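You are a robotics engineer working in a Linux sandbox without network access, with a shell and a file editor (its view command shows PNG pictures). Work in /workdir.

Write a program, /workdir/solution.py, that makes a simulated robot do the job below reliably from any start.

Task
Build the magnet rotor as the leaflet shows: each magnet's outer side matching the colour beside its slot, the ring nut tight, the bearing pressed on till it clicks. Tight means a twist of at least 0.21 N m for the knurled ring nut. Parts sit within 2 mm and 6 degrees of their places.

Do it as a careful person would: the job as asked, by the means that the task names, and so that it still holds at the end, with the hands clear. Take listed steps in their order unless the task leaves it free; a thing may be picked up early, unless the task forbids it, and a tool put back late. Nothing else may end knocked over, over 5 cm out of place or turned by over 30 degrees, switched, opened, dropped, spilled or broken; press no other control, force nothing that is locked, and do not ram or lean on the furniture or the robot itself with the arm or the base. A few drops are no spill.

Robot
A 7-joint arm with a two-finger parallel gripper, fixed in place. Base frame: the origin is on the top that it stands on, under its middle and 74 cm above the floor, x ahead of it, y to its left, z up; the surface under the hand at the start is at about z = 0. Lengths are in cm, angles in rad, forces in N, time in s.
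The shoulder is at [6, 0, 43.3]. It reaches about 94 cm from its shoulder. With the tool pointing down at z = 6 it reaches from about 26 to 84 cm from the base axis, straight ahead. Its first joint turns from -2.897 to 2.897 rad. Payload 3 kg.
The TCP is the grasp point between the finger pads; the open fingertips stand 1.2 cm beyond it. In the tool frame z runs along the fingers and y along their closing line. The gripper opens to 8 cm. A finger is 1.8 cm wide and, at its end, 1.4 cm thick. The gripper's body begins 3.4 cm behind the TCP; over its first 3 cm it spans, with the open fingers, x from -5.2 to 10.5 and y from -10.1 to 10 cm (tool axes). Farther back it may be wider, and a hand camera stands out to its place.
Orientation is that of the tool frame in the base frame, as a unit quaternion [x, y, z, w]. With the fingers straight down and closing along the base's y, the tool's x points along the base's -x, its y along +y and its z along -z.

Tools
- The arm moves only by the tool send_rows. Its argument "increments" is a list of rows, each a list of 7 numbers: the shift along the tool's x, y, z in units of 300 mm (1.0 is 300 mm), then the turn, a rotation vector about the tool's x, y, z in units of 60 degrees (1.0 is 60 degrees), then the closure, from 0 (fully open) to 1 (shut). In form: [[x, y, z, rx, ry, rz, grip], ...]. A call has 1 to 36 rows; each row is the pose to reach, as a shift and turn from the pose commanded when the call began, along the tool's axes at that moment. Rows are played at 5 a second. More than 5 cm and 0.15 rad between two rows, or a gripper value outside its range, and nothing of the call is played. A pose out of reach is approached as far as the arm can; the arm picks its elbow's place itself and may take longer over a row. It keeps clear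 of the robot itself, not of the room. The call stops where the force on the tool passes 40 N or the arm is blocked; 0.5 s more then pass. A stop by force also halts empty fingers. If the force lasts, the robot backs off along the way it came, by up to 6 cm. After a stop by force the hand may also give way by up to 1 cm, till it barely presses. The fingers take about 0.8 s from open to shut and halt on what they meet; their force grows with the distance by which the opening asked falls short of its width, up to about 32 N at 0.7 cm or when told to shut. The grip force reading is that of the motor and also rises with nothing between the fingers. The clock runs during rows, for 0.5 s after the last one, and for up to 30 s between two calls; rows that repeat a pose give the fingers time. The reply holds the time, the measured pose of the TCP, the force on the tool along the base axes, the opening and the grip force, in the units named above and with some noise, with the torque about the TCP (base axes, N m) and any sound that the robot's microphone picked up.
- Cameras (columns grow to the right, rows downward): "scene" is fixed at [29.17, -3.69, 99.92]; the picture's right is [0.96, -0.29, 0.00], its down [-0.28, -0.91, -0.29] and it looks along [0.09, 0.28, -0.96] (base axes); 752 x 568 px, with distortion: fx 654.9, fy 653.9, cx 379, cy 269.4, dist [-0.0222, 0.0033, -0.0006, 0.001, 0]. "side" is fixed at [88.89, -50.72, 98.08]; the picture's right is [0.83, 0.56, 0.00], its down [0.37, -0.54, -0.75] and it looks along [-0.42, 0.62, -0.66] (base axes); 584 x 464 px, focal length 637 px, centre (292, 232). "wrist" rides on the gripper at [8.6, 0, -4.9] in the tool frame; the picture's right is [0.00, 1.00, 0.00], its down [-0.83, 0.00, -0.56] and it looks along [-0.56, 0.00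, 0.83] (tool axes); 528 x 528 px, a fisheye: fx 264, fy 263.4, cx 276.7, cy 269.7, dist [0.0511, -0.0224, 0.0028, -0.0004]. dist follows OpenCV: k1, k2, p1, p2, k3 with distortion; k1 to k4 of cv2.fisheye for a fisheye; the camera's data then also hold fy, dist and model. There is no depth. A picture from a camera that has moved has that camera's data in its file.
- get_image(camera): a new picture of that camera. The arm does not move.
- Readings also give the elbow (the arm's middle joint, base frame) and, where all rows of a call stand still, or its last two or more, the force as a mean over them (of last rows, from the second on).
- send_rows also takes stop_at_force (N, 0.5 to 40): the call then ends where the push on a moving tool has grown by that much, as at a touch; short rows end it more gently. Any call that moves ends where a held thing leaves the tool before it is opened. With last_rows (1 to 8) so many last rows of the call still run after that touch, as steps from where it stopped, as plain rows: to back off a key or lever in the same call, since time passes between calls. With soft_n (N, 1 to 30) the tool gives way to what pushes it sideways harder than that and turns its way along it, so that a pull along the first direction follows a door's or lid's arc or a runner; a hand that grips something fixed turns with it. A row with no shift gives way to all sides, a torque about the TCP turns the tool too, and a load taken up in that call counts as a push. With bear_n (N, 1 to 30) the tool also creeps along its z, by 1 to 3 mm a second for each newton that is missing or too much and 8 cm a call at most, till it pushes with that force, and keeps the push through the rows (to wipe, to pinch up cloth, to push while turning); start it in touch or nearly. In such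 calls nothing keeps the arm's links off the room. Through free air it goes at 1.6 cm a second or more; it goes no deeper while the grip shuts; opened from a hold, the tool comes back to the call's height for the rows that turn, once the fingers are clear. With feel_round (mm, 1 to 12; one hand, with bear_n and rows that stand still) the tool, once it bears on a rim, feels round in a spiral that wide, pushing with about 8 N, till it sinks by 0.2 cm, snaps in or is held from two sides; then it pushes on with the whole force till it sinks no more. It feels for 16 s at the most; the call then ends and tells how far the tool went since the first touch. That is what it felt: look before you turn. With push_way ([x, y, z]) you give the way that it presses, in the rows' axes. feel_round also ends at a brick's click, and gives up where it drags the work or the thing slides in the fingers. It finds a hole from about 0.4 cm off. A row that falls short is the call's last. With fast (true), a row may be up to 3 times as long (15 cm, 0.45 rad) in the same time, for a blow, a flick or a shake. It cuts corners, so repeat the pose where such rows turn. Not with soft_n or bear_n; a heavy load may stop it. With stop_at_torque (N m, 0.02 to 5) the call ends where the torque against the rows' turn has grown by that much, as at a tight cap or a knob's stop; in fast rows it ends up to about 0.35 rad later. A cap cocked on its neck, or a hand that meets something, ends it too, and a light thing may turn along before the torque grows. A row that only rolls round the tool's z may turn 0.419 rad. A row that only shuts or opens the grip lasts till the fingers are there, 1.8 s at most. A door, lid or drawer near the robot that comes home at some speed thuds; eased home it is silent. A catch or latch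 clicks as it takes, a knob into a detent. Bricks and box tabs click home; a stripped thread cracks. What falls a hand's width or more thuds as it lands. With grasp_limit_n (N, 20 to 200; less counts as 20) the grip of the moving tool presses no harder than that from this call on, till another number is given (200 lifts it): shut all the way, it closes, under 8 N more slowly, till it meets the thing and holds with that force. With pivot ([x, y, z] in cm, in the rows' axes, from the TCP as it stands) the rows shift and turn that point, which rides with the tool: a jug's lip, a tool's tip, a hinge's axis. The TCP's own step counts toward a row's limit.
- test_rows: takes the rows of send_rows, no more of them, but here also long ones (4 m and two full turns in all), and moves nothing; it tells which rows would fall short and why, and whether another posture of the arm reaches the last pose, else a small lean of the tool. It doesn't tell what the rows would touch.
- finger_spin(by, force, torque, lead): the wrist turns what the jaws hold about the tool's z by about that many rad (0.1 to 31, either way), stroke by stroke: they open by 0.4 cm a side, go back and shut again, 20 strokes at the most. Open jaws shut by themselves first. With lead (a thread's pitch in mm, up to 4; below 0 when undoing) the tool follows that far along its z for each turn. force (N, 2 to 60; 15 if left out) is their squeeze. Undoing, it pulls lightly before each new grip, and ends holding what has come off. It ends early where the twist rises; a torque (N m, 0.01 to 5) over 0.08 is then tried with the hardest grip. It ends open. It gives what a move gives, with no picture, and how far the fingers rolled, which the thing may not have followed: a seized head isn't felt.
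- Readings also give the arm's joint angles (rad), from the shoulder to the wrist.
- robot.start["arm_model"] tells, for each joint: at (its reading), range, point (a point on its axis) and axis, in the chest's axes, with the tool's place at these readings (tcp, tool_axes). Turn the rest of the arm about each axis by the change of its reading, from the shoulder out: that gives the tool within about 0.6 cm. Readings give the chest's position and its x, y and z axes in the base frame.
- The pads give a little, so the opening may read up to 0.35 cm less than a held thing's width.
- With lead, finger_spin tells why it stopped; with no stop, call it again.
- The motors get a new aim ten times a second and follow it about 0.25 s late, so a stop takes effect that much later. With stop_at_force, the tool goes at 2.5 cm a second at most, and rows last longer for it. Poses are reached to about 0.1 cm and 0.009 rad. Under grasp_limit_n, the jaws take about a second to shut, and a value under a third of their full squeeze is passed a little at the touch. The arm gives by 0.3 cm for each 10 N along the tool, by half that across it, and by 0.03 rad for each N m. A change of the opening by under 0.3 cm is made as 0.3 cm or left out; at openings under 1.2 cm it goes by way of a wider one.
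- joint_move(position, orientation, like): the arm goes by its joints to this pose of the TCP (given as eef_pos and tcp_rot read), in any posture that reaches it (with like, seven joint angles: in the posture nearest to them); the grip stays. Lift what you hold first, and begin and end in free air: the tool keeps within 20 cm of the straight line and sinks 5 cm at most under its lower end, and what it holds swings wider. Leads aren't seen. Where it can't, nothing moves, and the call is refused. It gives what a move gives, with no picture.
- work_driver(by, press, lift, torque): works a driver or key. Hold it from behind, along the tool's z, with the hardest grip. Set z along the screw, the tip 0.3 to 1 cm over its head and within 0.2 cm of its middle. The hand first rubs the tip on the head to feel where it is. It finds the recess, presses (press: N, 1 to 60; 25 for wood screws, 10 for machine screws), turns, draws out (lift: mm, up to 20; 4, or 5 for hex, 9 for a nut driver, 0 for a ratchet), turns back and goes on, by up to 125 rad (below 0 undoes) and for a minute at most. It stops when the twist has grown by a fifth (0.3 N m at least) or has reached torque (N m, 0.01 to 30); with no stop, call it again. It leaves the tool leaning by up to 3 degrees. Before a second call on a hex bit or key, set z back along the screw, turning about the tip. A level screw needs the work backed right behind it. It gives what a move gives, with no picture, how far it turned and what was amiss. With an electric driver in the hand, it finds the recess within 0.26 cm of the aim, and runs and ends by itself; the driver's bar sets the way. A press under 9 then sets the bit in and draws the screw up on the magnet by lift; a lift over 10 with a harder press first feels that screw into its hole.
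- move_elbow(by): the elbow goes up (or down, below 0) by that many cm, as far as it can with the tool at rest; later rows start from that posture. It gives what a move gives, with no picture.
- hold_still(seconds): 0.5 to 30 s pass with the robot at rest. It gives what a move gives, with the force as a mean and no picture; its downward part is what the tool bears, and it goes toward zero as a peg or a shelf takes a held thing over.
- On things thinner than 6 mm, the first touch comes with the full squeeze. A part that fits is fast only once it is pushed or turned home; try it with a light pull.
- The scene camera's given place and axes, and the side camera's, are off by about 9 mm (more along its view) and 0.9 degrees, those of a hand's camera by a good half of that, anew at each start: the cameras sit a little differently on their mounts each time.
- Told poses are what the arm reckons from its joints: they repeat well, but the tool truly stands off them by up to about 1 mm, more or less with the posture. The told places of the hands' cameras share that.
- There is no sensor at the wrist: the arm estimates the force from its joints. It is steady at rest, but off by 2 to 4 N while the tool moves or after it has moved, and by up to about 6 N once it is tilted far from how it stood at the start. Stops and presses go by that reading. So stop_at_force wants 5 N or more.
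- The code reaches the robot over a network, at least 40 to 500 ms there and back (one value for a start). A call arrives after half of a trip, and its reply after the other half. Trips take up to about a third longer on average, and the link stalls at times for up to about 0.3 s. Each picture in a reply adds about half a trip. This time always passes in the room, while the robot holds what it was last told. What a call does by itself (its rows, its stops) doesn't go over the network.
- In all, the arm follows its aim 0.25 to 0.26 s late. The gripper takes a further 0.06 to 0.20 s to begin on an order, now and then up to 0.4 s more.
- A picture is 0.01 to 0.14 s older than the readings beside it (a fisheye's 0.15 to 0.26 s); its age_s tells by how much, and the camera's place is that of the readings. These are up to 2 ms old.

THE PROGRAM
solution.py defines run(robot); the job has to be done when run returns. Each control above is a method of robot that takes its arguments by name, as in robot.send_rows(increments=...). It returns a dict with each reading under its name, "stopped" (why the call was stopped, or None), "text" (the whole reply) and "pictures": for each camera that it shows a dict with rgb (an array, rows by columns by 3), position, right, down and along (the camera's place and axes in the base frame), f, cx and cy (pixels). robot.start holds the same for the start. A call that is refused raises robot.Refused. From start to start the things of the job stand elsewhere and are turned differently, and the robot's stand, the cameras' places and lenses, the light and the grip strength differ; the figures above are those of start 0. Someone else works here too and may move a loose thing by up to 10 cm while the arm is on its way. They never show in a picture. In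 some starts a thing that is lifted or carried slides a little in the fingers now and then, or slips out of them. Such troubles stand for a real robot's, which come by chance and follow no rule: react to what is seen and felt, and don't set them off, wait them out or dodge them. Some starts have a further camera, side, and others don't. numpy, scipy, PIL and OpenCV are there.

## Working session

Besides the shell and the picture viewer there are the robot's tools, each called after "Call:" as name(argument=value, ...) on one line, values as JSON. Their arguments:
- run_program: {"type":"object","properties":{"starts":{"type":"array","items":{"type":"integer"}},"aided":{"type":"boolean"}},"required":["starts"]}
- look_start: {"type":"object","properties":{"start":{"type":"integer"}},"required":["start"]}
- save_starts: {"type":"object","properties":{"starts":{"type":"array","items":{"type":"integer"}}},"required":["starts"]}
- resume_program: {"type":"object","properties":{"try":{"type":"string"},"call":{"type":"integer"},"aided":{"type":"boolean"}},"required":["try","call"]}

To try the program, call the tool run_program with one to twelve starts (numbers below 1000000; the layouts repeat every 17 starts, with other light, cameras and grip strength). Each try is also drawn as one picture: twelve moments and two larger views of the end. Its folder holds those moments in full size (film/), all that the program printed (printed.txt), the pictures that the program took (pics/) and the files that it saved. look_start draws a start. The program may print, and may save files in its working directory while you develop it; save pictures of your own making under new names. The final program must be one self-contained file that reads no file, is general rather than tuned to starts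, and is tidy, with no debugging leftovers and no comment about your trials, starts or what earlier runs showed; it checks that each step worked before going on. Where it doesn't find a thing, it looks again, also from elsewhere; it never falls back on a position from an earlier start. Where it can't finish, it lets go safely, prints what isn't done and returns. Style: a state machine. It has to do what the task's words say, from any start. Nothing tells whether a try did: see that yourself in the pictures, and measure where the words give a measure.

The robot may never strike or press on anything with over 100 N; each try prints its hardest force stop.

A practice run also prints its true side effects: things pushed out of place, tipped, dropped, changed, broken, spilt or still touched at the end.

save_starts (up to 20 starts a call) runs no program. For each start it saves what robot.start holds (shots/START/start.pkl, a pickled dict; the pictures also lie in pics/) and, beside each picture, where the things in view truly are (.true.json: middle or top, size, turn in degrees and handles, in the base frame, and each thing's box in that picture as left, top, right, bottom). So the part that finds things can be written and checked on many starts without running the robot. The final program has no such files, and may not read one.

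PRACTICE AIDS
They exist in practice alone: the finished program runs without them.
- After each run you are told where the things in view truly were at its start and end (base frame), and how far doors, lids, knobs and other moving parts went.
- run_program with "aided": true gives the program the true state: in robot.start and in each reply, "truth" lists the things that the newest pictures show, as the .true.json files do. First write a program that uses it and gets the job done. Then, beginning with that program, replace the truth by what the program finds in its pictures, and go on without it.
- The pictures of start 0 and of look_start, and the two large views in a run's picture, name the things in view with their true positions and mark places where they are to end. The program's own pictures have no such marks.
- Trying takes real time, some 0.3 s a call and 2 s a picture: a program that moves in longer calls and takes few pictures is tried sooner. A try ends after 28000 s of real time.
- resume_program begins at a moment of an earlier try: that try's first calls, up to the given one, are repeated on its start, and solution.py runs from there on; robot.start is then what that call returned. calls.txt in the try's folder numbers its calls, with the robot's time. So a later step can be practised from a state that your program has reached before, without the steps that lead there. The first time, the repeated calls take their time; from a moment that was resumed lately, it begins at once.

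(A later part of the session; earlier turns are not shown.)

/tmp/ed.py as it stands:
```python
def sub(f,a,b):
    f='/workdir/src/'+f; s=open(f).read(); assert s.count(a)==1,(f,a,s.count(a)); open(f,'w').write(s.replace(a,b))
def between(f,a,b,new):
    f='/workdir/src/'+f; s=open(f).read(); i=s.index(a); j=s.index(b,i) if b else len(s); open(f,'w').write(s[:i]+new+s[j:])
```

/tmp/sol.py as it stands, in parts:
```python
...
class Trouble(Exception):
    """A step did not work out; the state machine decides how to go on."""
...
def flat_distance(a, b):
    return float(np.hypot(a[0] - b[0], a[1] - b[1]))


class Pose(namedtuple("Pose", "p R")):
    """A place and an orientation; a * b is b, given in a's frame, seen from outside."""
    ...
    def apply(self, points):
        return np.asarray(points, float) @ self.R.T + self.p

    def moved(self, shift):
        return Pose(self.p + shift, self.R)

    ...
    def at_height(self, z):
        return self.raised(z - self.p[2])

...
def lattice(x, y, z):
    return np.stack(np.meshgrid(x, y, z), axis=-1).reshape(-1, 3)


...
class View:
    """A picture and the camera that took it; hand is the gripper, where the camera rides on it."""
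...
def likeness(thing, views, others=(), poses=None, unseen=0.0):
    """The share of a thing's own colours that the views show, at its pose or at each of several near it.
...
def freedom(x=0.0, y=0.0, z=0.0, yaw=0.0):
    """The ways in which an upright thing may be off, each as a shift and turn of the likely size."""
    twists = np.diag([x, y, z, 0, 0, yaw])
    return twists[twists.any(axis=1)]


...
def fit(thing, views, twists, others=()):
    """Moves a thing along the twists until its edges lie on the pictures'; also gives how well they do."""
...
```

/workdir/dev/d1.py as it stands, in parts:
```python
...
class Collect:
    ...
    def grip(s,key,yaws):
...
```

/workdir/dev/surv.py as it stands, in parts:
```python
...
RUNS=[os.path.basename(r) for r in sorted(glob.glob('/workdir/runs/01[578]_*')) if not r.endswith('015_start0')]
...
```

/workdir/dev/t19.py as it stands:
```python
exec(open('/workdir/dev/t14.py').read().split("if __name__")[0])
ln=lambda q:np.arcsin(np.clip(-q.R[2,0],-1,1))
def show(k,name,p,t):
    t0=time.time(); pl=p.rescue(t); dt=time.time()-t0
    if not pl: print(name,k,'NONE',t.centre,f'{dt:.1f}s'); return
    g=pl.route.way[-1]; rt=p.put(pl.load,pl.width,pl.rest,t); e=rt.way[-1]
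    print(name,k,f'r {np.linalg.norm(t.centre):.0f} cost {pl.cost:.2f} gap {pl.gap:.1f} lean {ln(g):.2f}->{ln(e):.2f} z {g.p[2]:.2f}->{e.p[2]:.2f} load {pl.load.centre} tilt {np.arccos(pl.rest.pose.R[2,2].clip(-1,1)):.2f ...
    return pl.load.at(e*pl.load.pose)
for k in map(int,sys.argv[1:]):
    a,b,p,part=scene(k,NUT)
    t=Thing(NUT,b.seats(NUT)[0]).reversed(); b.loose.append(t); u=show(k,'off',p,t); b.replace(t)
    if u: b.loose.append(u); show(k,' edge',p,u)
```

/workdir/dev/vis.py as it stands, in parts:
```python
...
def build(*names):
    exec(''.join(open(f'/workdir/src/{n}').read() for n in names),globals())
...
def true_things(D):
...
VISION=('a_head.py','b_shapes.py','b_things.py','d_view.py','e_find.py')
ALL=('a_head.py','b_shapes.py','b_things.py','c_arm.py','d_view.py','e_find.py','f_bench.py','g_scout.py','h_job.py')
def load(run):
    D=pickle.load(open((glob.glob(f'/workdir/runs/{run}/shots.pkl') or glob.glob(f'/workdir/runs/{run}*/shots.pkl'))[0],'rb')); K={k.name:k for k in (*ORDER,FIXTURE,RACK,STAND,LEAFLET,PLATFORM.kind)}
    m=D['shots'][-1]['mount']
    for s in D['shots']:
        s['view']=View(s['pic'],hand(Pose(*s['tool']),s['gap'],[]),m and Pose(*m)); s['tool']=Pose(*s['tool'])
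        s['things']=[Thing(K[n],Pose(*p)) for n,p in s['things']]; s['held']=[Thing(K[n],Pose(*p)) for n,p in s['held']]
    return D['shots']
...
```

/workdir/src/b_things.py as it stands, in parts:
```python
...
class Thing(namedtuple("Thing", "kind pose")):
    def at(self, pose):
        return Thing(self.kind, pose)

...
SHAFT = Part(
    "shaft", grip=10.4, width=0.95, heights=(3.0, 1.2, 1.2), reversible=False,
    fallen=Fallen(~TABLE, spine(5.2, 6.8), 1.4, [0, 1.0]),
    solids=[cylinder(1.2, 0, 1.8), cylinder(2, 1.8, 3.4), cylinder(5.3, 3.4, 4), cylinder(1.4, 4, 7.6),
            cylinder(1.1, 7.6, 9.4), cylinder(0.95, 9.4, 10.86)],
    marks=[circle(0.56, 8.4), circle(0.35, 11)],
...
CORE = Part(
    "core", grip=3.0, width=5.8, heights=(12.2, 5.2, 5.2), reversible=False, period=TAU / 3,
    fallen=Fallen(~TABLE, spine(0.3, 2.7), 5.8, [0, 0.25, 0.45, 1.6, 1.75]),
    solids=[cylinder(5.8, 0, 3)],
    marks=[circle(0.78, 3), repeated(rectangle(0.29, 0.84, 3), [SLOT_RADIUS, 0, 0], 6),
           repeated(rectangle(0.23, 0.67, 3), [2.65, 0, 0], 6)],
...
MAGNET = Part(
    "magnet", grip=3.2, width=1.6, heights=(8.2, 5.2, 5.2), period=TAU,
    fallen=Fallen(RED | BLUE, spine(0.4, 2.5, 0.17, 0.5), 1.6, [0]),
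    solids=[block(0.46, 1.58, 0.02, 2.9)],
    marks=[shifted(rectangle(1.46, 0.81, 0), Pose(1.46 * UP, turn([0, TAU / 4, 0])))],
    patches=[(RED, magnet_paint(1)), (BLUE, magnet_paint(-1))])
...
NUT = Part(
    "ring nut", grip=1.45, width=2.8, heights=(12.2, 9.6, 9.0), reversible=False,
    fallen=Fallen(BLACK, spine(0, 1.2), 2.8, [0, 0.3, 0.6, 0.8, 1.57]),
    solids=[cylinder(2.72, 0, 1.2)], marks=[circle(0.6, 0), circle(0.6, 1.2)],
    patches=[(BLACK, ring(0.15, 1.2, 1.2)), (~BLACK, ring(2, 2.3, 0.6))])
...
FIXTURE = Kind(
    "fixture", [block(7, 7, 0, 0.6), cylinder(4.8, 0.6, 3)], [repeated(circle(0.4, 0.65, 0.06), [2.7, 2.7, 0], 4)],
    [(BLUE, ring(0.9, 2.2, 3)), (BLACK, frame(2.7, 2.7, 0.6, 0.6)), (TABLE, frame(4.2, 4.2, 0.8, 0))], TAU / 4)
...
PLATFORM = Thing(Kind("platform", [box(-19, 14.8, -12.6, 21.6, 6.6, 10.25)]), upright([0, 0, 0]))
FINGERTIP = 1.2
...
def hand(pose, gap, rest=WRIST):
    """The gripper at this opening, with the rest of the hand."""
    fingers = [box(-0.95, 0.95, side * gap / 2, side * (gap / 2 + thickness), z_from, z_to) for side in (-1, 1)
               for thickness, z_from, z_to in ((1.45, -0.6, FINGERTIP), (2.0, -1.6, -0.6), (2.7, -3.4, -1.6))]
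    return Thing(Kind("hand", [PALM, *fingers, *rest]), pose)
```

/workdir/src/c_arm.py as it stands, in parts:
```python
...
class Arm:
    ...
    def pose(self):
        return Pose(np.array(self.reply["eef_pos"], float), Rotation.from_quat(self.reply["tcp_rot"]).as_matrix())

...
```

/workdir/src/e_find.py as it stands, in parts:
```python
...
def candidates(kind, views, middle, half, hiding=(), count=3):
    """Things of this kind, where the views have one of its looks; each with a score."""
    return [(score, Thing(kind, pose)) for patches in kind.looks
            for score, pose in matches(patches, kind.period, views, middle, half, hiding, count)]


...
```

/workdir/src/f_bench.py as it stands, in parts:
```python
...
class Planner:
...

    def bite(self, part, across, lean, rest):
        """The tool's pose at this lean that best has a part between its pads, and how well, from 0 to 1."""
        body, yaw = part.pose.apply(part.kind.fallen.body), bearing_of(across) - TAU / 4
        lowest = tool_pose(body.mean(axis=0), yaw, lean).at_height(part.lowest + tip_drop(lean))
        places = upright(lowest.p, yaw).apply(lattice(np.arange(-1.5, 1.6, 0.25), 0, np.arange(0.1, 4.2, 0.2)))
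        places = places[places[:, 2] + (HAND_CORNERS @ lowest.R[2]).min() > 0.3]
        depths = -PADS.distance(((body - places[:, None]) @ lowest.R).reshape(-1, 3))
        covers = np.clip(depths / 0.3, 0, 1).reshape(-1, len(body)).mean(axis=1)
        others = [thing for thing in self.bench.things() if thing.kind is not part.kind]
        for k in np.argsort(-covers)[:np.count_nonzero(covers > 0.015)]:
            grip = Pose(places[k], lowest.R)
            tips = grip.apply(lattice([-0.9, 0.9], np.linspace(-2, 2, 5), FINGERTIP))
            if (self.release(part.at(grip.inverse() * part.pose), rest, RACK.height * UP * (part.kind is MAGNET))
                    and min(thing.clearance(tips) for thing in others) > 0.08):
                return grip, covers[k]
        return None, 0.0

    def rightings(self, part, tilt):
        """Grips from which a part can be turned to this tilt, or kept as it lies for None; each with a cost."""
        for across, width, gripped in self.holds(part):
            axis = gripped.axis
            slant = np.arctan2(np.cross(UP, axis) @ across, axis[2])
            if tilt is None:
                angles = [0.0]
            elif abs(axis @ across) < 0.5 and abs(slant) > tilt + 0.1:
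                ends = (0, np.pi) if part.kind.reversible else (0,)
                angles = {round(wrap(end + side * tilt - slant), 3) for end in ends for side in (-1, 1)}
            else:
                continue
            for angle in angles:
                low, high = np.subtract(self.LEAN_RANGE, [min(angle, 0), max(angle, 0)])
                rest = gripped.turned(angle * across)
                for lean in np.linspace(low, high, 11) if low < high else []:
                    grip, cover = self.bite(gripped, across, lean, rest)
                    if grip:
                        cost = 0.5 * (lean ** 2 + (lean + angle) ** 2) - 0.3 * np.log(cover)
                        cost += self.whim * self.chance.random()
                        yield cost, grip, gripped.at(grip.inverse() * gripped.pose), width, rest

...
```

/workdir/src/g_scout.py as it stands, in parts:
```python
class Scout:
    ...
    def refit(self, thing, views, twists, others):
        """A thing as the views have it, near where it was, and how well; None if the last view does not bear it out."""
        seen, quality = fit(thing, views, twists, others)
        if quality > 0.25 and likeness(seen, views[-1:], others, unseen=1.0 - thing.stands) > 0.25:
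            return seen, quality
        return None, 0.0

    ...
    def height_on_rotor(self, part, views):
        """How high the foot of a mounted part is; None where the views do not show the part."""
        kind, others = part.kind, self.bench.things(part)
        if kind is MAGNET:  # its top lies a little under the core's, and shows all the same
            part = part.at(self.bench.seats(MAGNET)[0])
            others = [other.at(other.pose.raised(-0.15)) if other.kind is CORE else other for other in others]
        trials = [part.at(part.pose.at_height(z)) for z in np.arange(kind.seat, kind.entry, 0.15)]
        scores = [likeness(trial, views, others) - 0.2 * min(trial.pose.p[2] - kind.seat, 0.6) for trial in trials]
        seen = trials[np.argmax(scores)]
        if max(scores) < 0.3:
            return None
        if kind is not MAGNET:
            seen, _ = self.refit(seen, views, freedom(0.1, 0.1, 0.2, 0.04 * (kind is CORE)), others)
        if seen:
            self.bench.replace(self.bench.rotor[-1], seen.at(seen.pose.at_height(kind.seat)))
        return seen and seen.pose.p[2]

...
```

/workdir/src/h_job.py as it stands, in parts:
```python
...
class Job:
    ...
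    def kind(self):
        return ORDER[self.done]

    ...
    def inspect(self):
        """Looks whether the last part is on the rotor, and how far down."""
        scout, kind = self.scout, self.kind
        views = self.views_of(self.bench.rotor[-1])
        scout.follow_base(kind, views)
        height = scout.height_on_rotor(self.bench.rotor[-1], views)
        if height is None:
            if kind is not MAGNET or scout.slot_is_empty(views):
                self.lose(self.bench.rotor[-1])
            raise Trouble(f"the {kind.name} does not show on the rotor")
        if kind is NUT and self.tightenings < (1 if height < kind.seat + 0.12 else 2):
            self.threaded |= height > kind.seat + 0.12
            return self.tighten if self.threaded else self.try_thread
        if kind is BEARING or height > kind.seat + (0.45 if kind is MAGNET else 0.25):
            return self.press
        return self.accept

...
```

```bash
cd /workdir; cat > /tmp/e4.py <<'E'
exec(open('/tmp/ed.py').read())
sub('f_bench.py','def bite(self, part, across, lean, rest):','def bite(self, part, across, width, lean, rest):')
sub('f_bench.py','self.bite(gripped, across, lean, rest)','self.bite(gripped, across, width, lean, rest)')
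sub('f_bench.py','tips = grip.apply(lattice([-0.9, 0.9], np.linspace(-2, 2, 5), FINGERTIP))','tips = grip.apply(lattice([-0.9, 0.9], np.outer([-1, 1], width / 2 + np.array([0, 0.7, 1.4])), FINGERTIP))')
E
python /tmp/e4.py; (python dev/t19.py 0 1 7 11 > /tmp/o1 2>&1 &  python dev/t14.py flat,flatrack,edge 0 3 7 11 > /tmp/o2 2>&1; wait); cat /tmp/o1 /tmp/o2
cat > dev/t20.py <<'E'
exec(open('/workdir/dev/vis.py').read()); build(*ALL); np.set_printoptions(precision=2,suppress=True,linewidth=220)
for k in range(1000,1060):
    st=pickle.load(open(f'/workdir/shots/{k}/start.pkl','rb')); a=Pose(np.array(st['eef_pos']),Rotation.from_quat(st['tcp_rot']).as_matrix())
    ref=pickle.load(open(f'/workdir/shots/{k%17}/start.pkl','rb'))
    T={}
    for f in glob.glob(f'/workdir/shots/{k%17}/pics/*.true.json'):
        j=json.load(open(f)); j=j if isinstance(j,list) else j['things']
        for t in j: T[(t['name'],tuple(np.round(t['centre'][:2])))]=t
    F=true_things(dict(truth=list(T.values())))['fixture']
    out=[]
    for n,p in st['pictures'].items():
        c=candidates(FIXTURE,[View(p,hand(a,8.,[]) if n=='wrist' else None)],np.array([45.,0,0]),70,[PLATFORM],1)
        out+=[(round(s,2),n[:2],round(flat_distance(t.pose.p,F.pose.p),1)) for s,t in c]
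    print(k,sorted(out)[::-1],flush=True)
E
python dev/t20.py 2>&1 | awk '{printf "%s  ", $0; if (NR%2==0) print ""}' | tr -d "'"
```

```text
off 0 r 50 cost 2.02 gap 4.2 lean 0.59->-0.99 z 10.60->2.36 load [-0.28  0.    1.38] tilt 1.57 rc 0.9 0.0 2.8s
 edge 0 r 55 cost 0.79 gap 4.2 lean 0.50->-0.77 z 1.78->1.58 load [-0.24  0.    0.61] tilt 0.30 rc 0.3 0.0 2.6s
off 1 r 44 cost 2.04 gap 4.2 lean 0.59->-0.99 z 10.60->2.36 load [-0.28  0.    1.38] tilt 1.57 rc 0.9 0.0 3.6s
 edge 1 r 55 cost 0.81 gap 4.2 lean 0.50->-0.77 z 1.78->1.58 load [-0.24  0.    0.61] tilt 0.30 rc 0.4 0.0 4.0s
off 7 r 43 cost 2.01 gap 4.2 lean 0.59->-0.99 z 10.60->2.36 load [-0.28  0.    1.38] tilt 1.57 rc 0.8 0.0 2.2s
 edge 7 r 55 cost 0.79 gap 4.2 lean 0.50->-0.77 z 1.78->1.58 load [-0.24 -0.    0.61] tilt 0.30 rc 0.3 0.0 2.1s
off 11 r 51 cost 2.05 gap 4.2 lean 0.59->-0.99 z 10.60->2.36 load [-0.28 -0.    1.38] tilt 1.57 rc 0.9 0.0 2.7s
 edge 11 r 55 cost 0.78 gap 4.2 lean 0.50->-0.77 z 1.78->1.58 load [-0.24  0.    0.61] tilt 0.30 rc 0.3 0.0 2.5s
flat 0 r 78 cost 2.17 w 1.6 gap 3.0 lean 0.42->-1.15 z 1.56->3.35 tilt 3.14 floor 1.4 rc 0.2 0.8 3.3s
flat 3 r 83 cost 2.04 w 1.6 gap 3.0 lean 0.45->-1.12 z 1.57->3.58 tilt 0.00 floor 1.4 rc 0.1 0.6 4.2s
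flat 7 r 66 cost 0.47 w 3.0 gap 4.4 lean -0.01->-0.01 z 1.31->1.31 tilt 1.57 floor -0.0 rc 0.2 0.0 2.4s
flat 11 r 82 cost 2.67 w 1.6 gap 3.0 lean 0.42->-1.15 z 1.56->3.35 tilt 3.14 floor 1.4 rc 0.7 0.8 3.7s
flatrack 0 r 75 cost 2.91 w 1.6 gap 3.0 lean 0.42->-1.15 z 2.96->3.58 tilt 0.00 floor 1.4 rc 1.0 0.6 10.6s
flatrack 3 r 72 cost 3.39 w 1.6 gap 3.0 lean 0.62->-0.95 z 3.00->3.10 tilt 3.14 floor 1.4 rc 1.2 1.2 2.4s
flatrack 7 r 59 cost 3.36 w 1.6 gap 3.0 lean 0.62->-0.95 z 3.00->3.10 tilt 3.14 floor 1.4 rc 1.2 1.0 6.6s
flatrack 11 r 78 cost 0.80 w 3.0 gap 4.4 lean -0.01->-0.01 z 2.71->1.31 tilt 1.57 floor -0.0 rc 0.6 0.0 3.4s
edge 0 r 79 cost 1.69 w 0.5 gap 1.9 lean 0.42->-1.15 z 1.56->3.35 tilt 3.14 floor 1.4 rc 0.4 0.6 3.9s
edge 3 r 88 cost 0.64 w 0.5 gap 1.9 lean -0.39->-0.39 z 1.55->1.55 tilt 1.57 floor 0.0 rc 0.3 0.0 6.6s
edge 7 r 64 cost 1.87 w 0.5 gap 1.9 lean 0.45->-1.12 z 1.57->3.35 tilt 3.14 floor 1.4 rc 0.5 0.8 2.6s
edge 11 r 81 cost 1.49 w 0.5 gap 1.9 lean 0.42->-1.15 z 1.56->3.58 tilt 0.00 floor 1.4 rc 0.2 0.6 13.3s
1000 [(0.58, wr, 0.5), (0.55, sc, 1.2), (0.42, si, 0.4)]  1001 [(0.43, si, 1.0), (0.41, sc, 1.8), (0.4, wr, 0.3)]  
1002 [(0.66, sc, 1.3), (0.58, wr, 0.3), (0.5, si, 0.8)]  1003 [(0.75, sc, 1.4), (0.58, si, 0.7), (0.18, wr, 3.0)]  
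1004 [(0.47, si, 2.0), (0.4, wr, 0.9), (0.2, sc, 1.7)]  1005 [(0.75, sc, 2.2), (0.52, wr, 0.4), (0.47, si, 2.4)]  
1006 [(0.68, sc, 1.9), (0.6, wr, 0.3), (0.49, si, 0.4)]  1007 [(0.65, sc, 0.9), (0.57, wr, 1.0), (0.5, si, 1.6)]  
1008 [(0.7, sc, 1.4), (0.61, wr, 0.4), (0.51, si, 1.7)]  1009 [(0.66, sc, 2.0), (0.49, wr, 0.9), (0.46, si, 0.5)]  
1010 [(0.71, sc, 2.5), (0.48, wr, 0.9), (0.48, si, 0.5)]  1011 [(0.77, sc, 0.8), (0.46, si, 0.4), (0.45, wr, 0.4)]  
1012 [(0.72, sc, 1.4), (0.6, wr, 0.5), (0.45, si, 0.6)]  1013 [(0.76, sc, 1.0), (0.51, wr, 0.8), (0.46, si, 1.1)]  
1014 [(0.49, sc, 1.0), (0.36, si, 0.7), (0.35, wr, 0.7)]  1015 [(0.68, sc, 1.4), (0.59, wr, 0.4), (0.49, si, 1.2)]  
1016 [(0.69, sc, 3.1), (0.62, wr, 0.1), (0.53, si, 1.4)]  1017 [(0.65, sc, 2.3), (0.4, wr, 1.5), (0.4, si, 2.2)]  
1018 [(0.46, si, 0.5), (0.38, wr, 0.6), (0.24, sc, 1.0)]  1019 [(0.67, sc, 1.1), (0.6, wr, 1.6), (0.52, si, 1.3)]  
1020 [(0.83, sc, 0.6), (0.5, si, 0.9)]  1021 [(0.72, sc, 2.5), (0.47, si, 0.9)]  
1022 [(0.64, sc, 1.5), (0.42, si, 1.0)]  1023 [(0.79, sc, 0.5), (0.52, wr, 1.0), (0.52, si, 1.2)]  
1024 [(0.8, sc, 0.8), (0.54, si, 0.2), (0.51, wr, 1.5)]  1025 [(0.74, sc, 0.8), (0.48, wr, 0.3), (0.43, si, 0.8)]  
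1026 [(0.74, sc, 0.8), (0.59, wr, 0.9), (0.51, si, 0.5)]  1027 [(0.76, sc, 0.9), (0.52, si, 1.4)]  
1028 [(0.76, sc, 1.3), (0.7, wr, 1.0), (0.53, si, 0.8)]  1029 [(0.82, sc, 1.2), (0.66, wr, 0.5), (0.53, si, 1.7)]  
1030 [(0.75, sc, 3.0), (0.51, wr, 1.3), (0.48, si, 0.8)]  1031 [(0.51, sc, 2.4), (0.47, si, 0.3), (0.3, wr, 0.1)]  
1032 [(0.74, sc, 1.4), (0.47, wr, 1.3), (0.4, si, 2.8)]  1033 [(0.65, sc, 1.4), (0.48, si, 0.9), (0.39, wr, 1.1)]  
1034 [(0.66, sc, 1.4), (0.4, si, 2.7), (0.19, wr, 0.7)]  1035 [(0.5, sc, 1.1), (0.44, si, 2.0), (0.37, wr, 0.3)]  
1036 [(0.72, sc, 1.1), (0.56, wr, 0.4), (0.52, si, 0.4)]  1037 [(0.73, wr, 0.8), (0.69, sc, 1.5), (0.43, si, 0.9)]  
1038 [(0.69, sc, 0.9), (0.52, si, 2.0), (0.38, wr, 0.1)]  1039 [(0.63, sc, 2.4), (0.53, wr, 0.3), (0.43, si, 2.3)]  
1040 [(0.8, sc, 0.8), (0.54, wr, 1.1), (0.47, si, 0.4)]  1041 [(0.64, wr, 0.3), (0.49, si, 0.3)]  
1042 [(0.7, sc, 0.8), (0.54, wr, 0.8), (0.37, si, 2.2)]  1043 [(0.79, wr, 0.7), (0.5, si, 1.6), (0.13, sc, 2.4)]  
1044 [(0.67, sc, 0.7), (0.55, si, 0.7)]  1045 [(0.67, sc, 0.7), (0.53, wr, 0.9), (0.48, si, 1.1)]  
1046 [(0.76, sc, 0.2), (0.61, wr, 0.7), (0.54, si, 0.9)]  1047 [(0.76, sc, 1.3), (0.51, wr, 1.5), (0.44, si, 0.3)]  
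1048 [(0.52, wr, 0.7), (0.46, sc, 1.0), (0.45, si, 2.9)]  1049 [(0.73, sc, 1.5), (0.46, wr, 0.4), (0.4, si, 1.4)]  
1050 [(0.72, sc, 2.2), (0.54, wr, 0.7), (0.49, si, 0.5)]  1051 [(0.75, sc, 1.1), (0.44, si, 1.1)]  
1052 [(0.46, sc, 1.2), (0.43, si, 1.8), (0.13, wr, 1.3)]  1053 [(0.81, sc, 0.5), (0.52, wr, 0.6), (0.46, si, 1.7)]  
1054 [(0.61, wr, 1.4), (0.61, sc, 2.1), (0.49, si, 0.2)]  1055 [(0.73, sc, 1.7), (0.54, si, 1.0)]  
1056 [(0.63, sc, 2.3), (0.46, si, 1.2)]  1057 [(0.74, sc, 0.6), (0.51, si, 1.6), (0.48, wr, 1.8)]  
1058 [(0.82, wr, 0.4), (0.45, si, 2.1), (0.33, sc, 2.1)]  1059 [(0.75, sc, 0.3), (0.49, wr, 0.1), (0.44, si, 1.2)]  
```

```bash
cd /workdir; cat > dev/t21.py <<'E'
exec(open('/workdir/dev/surv.py').read())
for r in RUNS[int(sys.argv[1])::2]:
    if r[9:] in ('21',): continue
    S=[s for s in load(r) if s['tag'].endswith('shaft 0')]; out=[]
    for s in S:
        tag=s['tag'].split()[0]; v=s['view']
        if tag=='approach':
            p=[t for t in s['things'] if t.kind is SHAFT][0]; o=[t for t in s['things'] if t is not p]
            f,q=fit(p,[v],freedom(.25,.25),o); g,q2=fit(p.at(p.pose.moved([3,4,0])),[v],freedom(.25,.25),o)
            out.append(f'A{q:.1f}/{likeness(f,[v],o,unseen=1.0-p.stands):.2f}(-{q2:.1f}/{likeness(g,[v],o):.2f})')
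        if tag in('carry','set_down') and s['held']:
            p=s['held'][0]; out.append(f'C{likeness(p,[v],s["things"]):.2f}')
    I=[s for s in S if s['tag'].startswith('inspect')][-2:]
    if I:
        p=[t for t in I[0]['things'] if t.kind is SHAFT][-1]; o=[t for t in I[0]['things'] if t is not p]; V=[s['view'] for s in I]
        out.append(str(np.array([likeness(p.at(p.pose.at_height(z)),V,o) for z in (-0.6,0.3,0.9,1.2,1.5,2.1,3.0)])))
    print(r[9:],*out[:7],*out[7:][-1:],flush=True)
E
(python dev/t21.py 0 > /tmp/o1 2>&1 &  python dev/t21.py 1 > /tmp/o2 2>&1; wait); cat /tmp/o1 /tmp/o2
```

```text
11 A0.7/0.94(-0.1/0.13) A0.6/0.91(-0.1/0.12) C0.93 C0.91 [0.84 0.87 0.92 0.94 0.94 0.87 0.75]
13 A0.7/0.94(-0.1/0.15) A0.6/0.95(-0.2/0.22) C0.87 C0.89 [0.79 0.84 0.89 0.92 0.91 0.84 0.72]
3 A0.7/0.95(-0.1/0.18) A0.6/0.95(-0.2/0.30) C0.57 C0.64 [0.8  0.82 0.84 0.86 0.86 0.75 0.63]
5 A0.6/0.95(-0.1/0.07) A0.6/0.90(-0.1/0.12) C0.89 C0.90 [0.85 0.86 0.92 0.94 0.94 0.85 0.73]
7 A0.6/0.96(-0.2/0.35) A0.6/0.93(-0.2/0.32) C0.91 C0.90 C0.93 C0.93 [0.83 0.86 0.92 0.95 0.97 0.91 0.73]
9 A0.7/0.94(-0.2/0.24) A0.6/0.92(-0.2/0.21) C0.88 C0.87 [0.82 0.84 0.9  0.93 0.91 0.86 0.72]
31 A0.6/0.90(-0.2/0.12) A0.7/0.93(-0.2/0.18) C0.89 C0.88 C0.87 C0.88 [0.87 0.88 0.92 0.93 0.9  0.83 0.71]
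18 A0.7/0.95(-0.1/0.00) A0.6/0.95(-0.1/0.00) C0.92 C0.90 [0.9  0.93 0.94 0.95 0.93 0.88 0.83]
24 A0.6/0.94(-0.2/0.35) A0.7/0.94(-0.2/0.31) C0.89 C0.92 [0.82 0.86 0.92 0.93 0.92 0.87 0.79]
27 A0.5/0.94(-0.1/0.15) A0.6/0.92(-0.2/0.10) C0.88 C0.91 C0.90 C0.90 C0.91 [0.82 0.87 0.89 0.92 0.91 0.84 0.75]
29 A0.8/0.96(-0.1/0.03) A0.7/0.93(-0.1/0.10) C0.91 C0.89 [0.81 0.84 0.9  0.93 0.93 0.91 0.79]
34 A0.7/0.96(-0.1/0.10) A0.6/0.95(-0.2/0.24) C0.91 C0.94 C0.94 C0.95 [0.88 0.9  0.94 0.96 0.95 0.87 0.79]
12 A0.6/0.94(-0.0/0.01) A0.6/0.94(-0.1/0.11) C0.91 C0.88 [0.82 0.86 0.93 0.96 0.94 0.87 0.75]
2 A0.5/0.95(-0.2/0.27) A0.5/0.93(-0.2/0.20) C0.92 C0.91 [0.85 0.88 0.92 0.96 0.95 0.89 0.77]
4 A0.7/0.95(-0.1/0.23) A0.7/0.93(-0.2/0.15) C0.90 C0.87 [0.74 0.78 0.85 0.87 0.85 0.79 0.69]
6 A0.6/0.95(-0.3/0.26) A0.6/0.94(-0.2/0.36) C0.60 C0.76 C0.89 C0.94 C0.89 [0.83 0.84 0.92 0.94 0.95 0.86 0.7 ]
8 A0.6/0.93(-0.2/0.08) A0.6/0.93(-0.2/0.11) C0.88 C0.89 [0.84 0.86 0.9  0.9  0.88 0.82 0.69]
17 A0.7/0.95(-0.0/0.00) A0.7/0.93(-0.1/0.18)
32 A0.7/0.92(-0.1/0.05) A0.7/0.93(-0.2/0.17) C0.88 C0.89 [0.85 0.86 0.9  0.92 0.91 0.85 0.73]
20 A0.6/0.95(-0.1/0.02) A0.6/0.93(-0.1/0.21) C0.92 C0.92 [0.85 0.89 0.94 0.95 0.93 0.87 0.75]
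22 A0.6/0.92(-0.1/0.07) A0.6/0.89(-0.1/0.09) C0.93 C0.91 [0.84 0.87 0.91 0.94 0.93 0.89 0.8 ]
26 A0.6/0.93(-0.2/0.20) A0.7/0.93(-0.2/0.23) A0.6/0.97(-0.1/0.00) A0.5/0.93(-0.1/0.30) C0.73 C0.66 A0.5/0.47(-0.2/0.26) [0.88 0.88 0.92 0.93 0.9  0.86 0.74]
28 A0.7/0.97(-0.1/0.04) A0.6/0.95(-0.1/0.12) C0.91 C0.92 [0.88 0.91 0.94 0.97 0.95 0.94 0.82]
33 A0.7/0.94(-0.1/0.08) A0.7/0.92(-0.1/0.11) A0.6/0.95(-0.2/0.00) A0.5/0.88(-0.1/0.00) C0.63 C0.71 A0.7/0.38(-0.1/0.00) A0.7/0.42(-0.1/0.00)
8 A0.6/0.93(-0.1/0.08) A0.5/0.92(-0.2/0.12) C0.88 C0.88 [0.83 0.87 0.91 0.92 0.89 0.85 0.75]
```

```bash
cd /workdir; cat > /tmp/e5.py <<'E'
exec(open('/tmp/ed.py').read())
sub('g_scout.py','''        if kind is not MAGNET:
            seen, _ = self.refit(seen, views, freedom(0.1, 0.1, 0.2, 0.04 * (kind is CORE)), others)
''','''        if kind is not MAGNET:  # the shaft's colours tell little of its height, so its edges have to
            twists = freedom(0.1, 0.1, 0.2, 0.04 * (kind is CORE))
            fits = [self.refit(trial, views, twists, others) for trial in (trials[::4] if kind is SHAFT else [seen])]
            seen, _ = max(fits, key=lambda fitted: fitted[1])
''')
sub('h_job.py','''        if kind is NUT and self.tightenings <''','''        if kind is SHAFT and height > kind.seat + 0.8:
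            self.bench.loose.append(Thing(SHAFT, self.bench.rotor.pop().pose.at_height(height)))
            raise Trouble("the shaft is not in its pocket")
        if kind is NUT and self.tightenings <''')
E
python /tmp/e5.py; cat > dev/t22.py <<'E'
exec(open('/workdir/dev/surv.py').read())
for r in RUNS[int(sys.argv[1])::2]:
    if r[9:] in ('21','33','17'): continue
    I=[s for s in load(r) if s['tag']=='inspect shaft 0'][-2:]
    if I:
        p=[t for t in I[0]['things'] if t.kind is SHAFT][-1]; o=[t for t in I[0]['things'] if t is not p]; V=[s['view'] for s in I]
        F=[fit(p.at(p.pose.at_height(z)),V,freedom(.1,.1,.2),o) for z in (-0.6,0,0.6,1.2,1.8,2.4,3.0)]
        print(r[9:],np.array([q for _,q in F]),round(max(F,key=lambda f:f[1])[0].pose.p[2],2),flush=True)
E
(python dev/t22.py 0 > /tmp/o1 2>&1 &  python dev/t22.py 1 > /tmp/o2 2>&1; wait); cat /tmp/o1 /tmp/o2
```

```text
11 [0.38 0.44 0.73 0.72 0.72 0.51 0.42] 1.26
13 [0.34 0.48 0.68 0.69 0.69 0.46 0.39] 1.29
3 [0.37 0.41 0.65 0.66 0.65 0.5  0.4 ] 1.34
5 [0.35 0.58 0.66 0.66 0.67 0.54 0.42] 1.23
7 [0.38 0.4  0.68 0.67 0.67 0.5  0.43] 1.29
9 [0.41 0.56 0.7  0.71 0.7  0.52 0.4 ] 1.22
31 [0.31 0.41 0.66 0.67 0.66 0.37 0.26] 1.23
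18 [0.43 0.49 0.64 0.65 0.65 0.64 0.55] 1.27
24 [0.36 0.39 0.67 0.68 0.68 0.51 0.34] 1.19
27 [0.34 0.37 0.59 0.58 0.59 0.49 0.27] 1.28
29 [0.41 0.46 0.72 0.72 0.72 0.53 0.34] 1.22
34 [0.36 0.41 0.67 0.67 0.67 0.45 0.37] 1.23
12 [0.33 0.53 0.65 0.65 0.64 0.49 0.39] 1.32
2 [0.32 0.34 0.6  0.59 0.59 0.49 0.42] 1.37
4 [0.39 0.42 0.7  0.69 0.69 0.6  0.44] 1.27
6 [0.35 0.39 0.66 0.66 0.67 0.51 0.4 ] 1.26
8 [0.37 0.48 0.61 0.61 0.6  0.5  0.37] 1.23
32 [0.3  0.38 0.64 0.64 0.63 0.45 0.37] 1.29
20 [0.41 0.45 0.69 0.7  0.7  0.44 0.33] 1.3
22 [0.39 0.43 0.69 0.67 0.68 0.52 0.36] 1.21
26 [0.31 0.66 0.7  0.7  0.7  0.43 0.31] 1.17
28 [0.41 0.45 0.73 0.73 0.74 0.46 0.37] 1.23
8 [0.34 0.37 0.61 0.61 0.61 0.48 0.32] 1.28
```

```bash
cd /workdir && ls && ls src dev && wc -l src/*.py && cat dev/mk.sh && awk 'length>120{print FILENAME": "FNR}' src/*.py
```

```text
dev
pics
runs
shots
solution.py
src
start0
dev:
cam.py
corr10.npy
d1.py
dbg.py
drop.py
e1.py
e2.py
e3.py
e4.py
e5.py
e6.py
e7.py
e8.py
fake.py
kin.py
lib0.py
lib1.py
log.py
meas.py
mk.sh
mont.py
show.sh
stats.py
surv.py
t.py
t1.py
t10.py
t11.py
t12.py
t13.py
t14.py
t15.py
t16.py
t17.py
t18.py
t19.py
t2.py
t20.py
t21.py
t22.py
t3.py
t4.py
t5.py
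t6.py
t7.py
t8.py
t9.py
view0.py
vis.py

src:
a_head.py
b_shapes.py
b_things.py
c_arm.py
d_view.py
e_find.py
f_bench.py
g_scout.py
h_job.py
  105 src/a_head.py
  104 src/b_shapes.py
  222 src/b_things.py
  298 src/c_arm.py
  204 src/d_view.py
  150 src/e_find.py
  250 src/f_bench.py
  218 src/g_scout.py
  367 src/h_job.py
 1918 total
#!/bin/bash
# usage: mk.sh [dev|final] [extra dev files]
cd /workdir
cat src/[a-h]_*.py > /tmp/sol.py
if [ "$1" = dev ]; then
  shift
  echo "STATES = [n for n in 'survey choose search approach grasp carry mount inspect tighten press accept recover finish give_up set_down try_thread'.split() if hasattr(Job, n)]" >> /tmp/sol.py
  cat dev/log.py "$@" >> /tmp/sol.py
fi
cp /tmp/sol.py solution.py; python -m pyflakes solution.py 2>/dev/null | head; python -c "import ast;ast.parse(open('solution.py').read())"; wc -l solution.py
```

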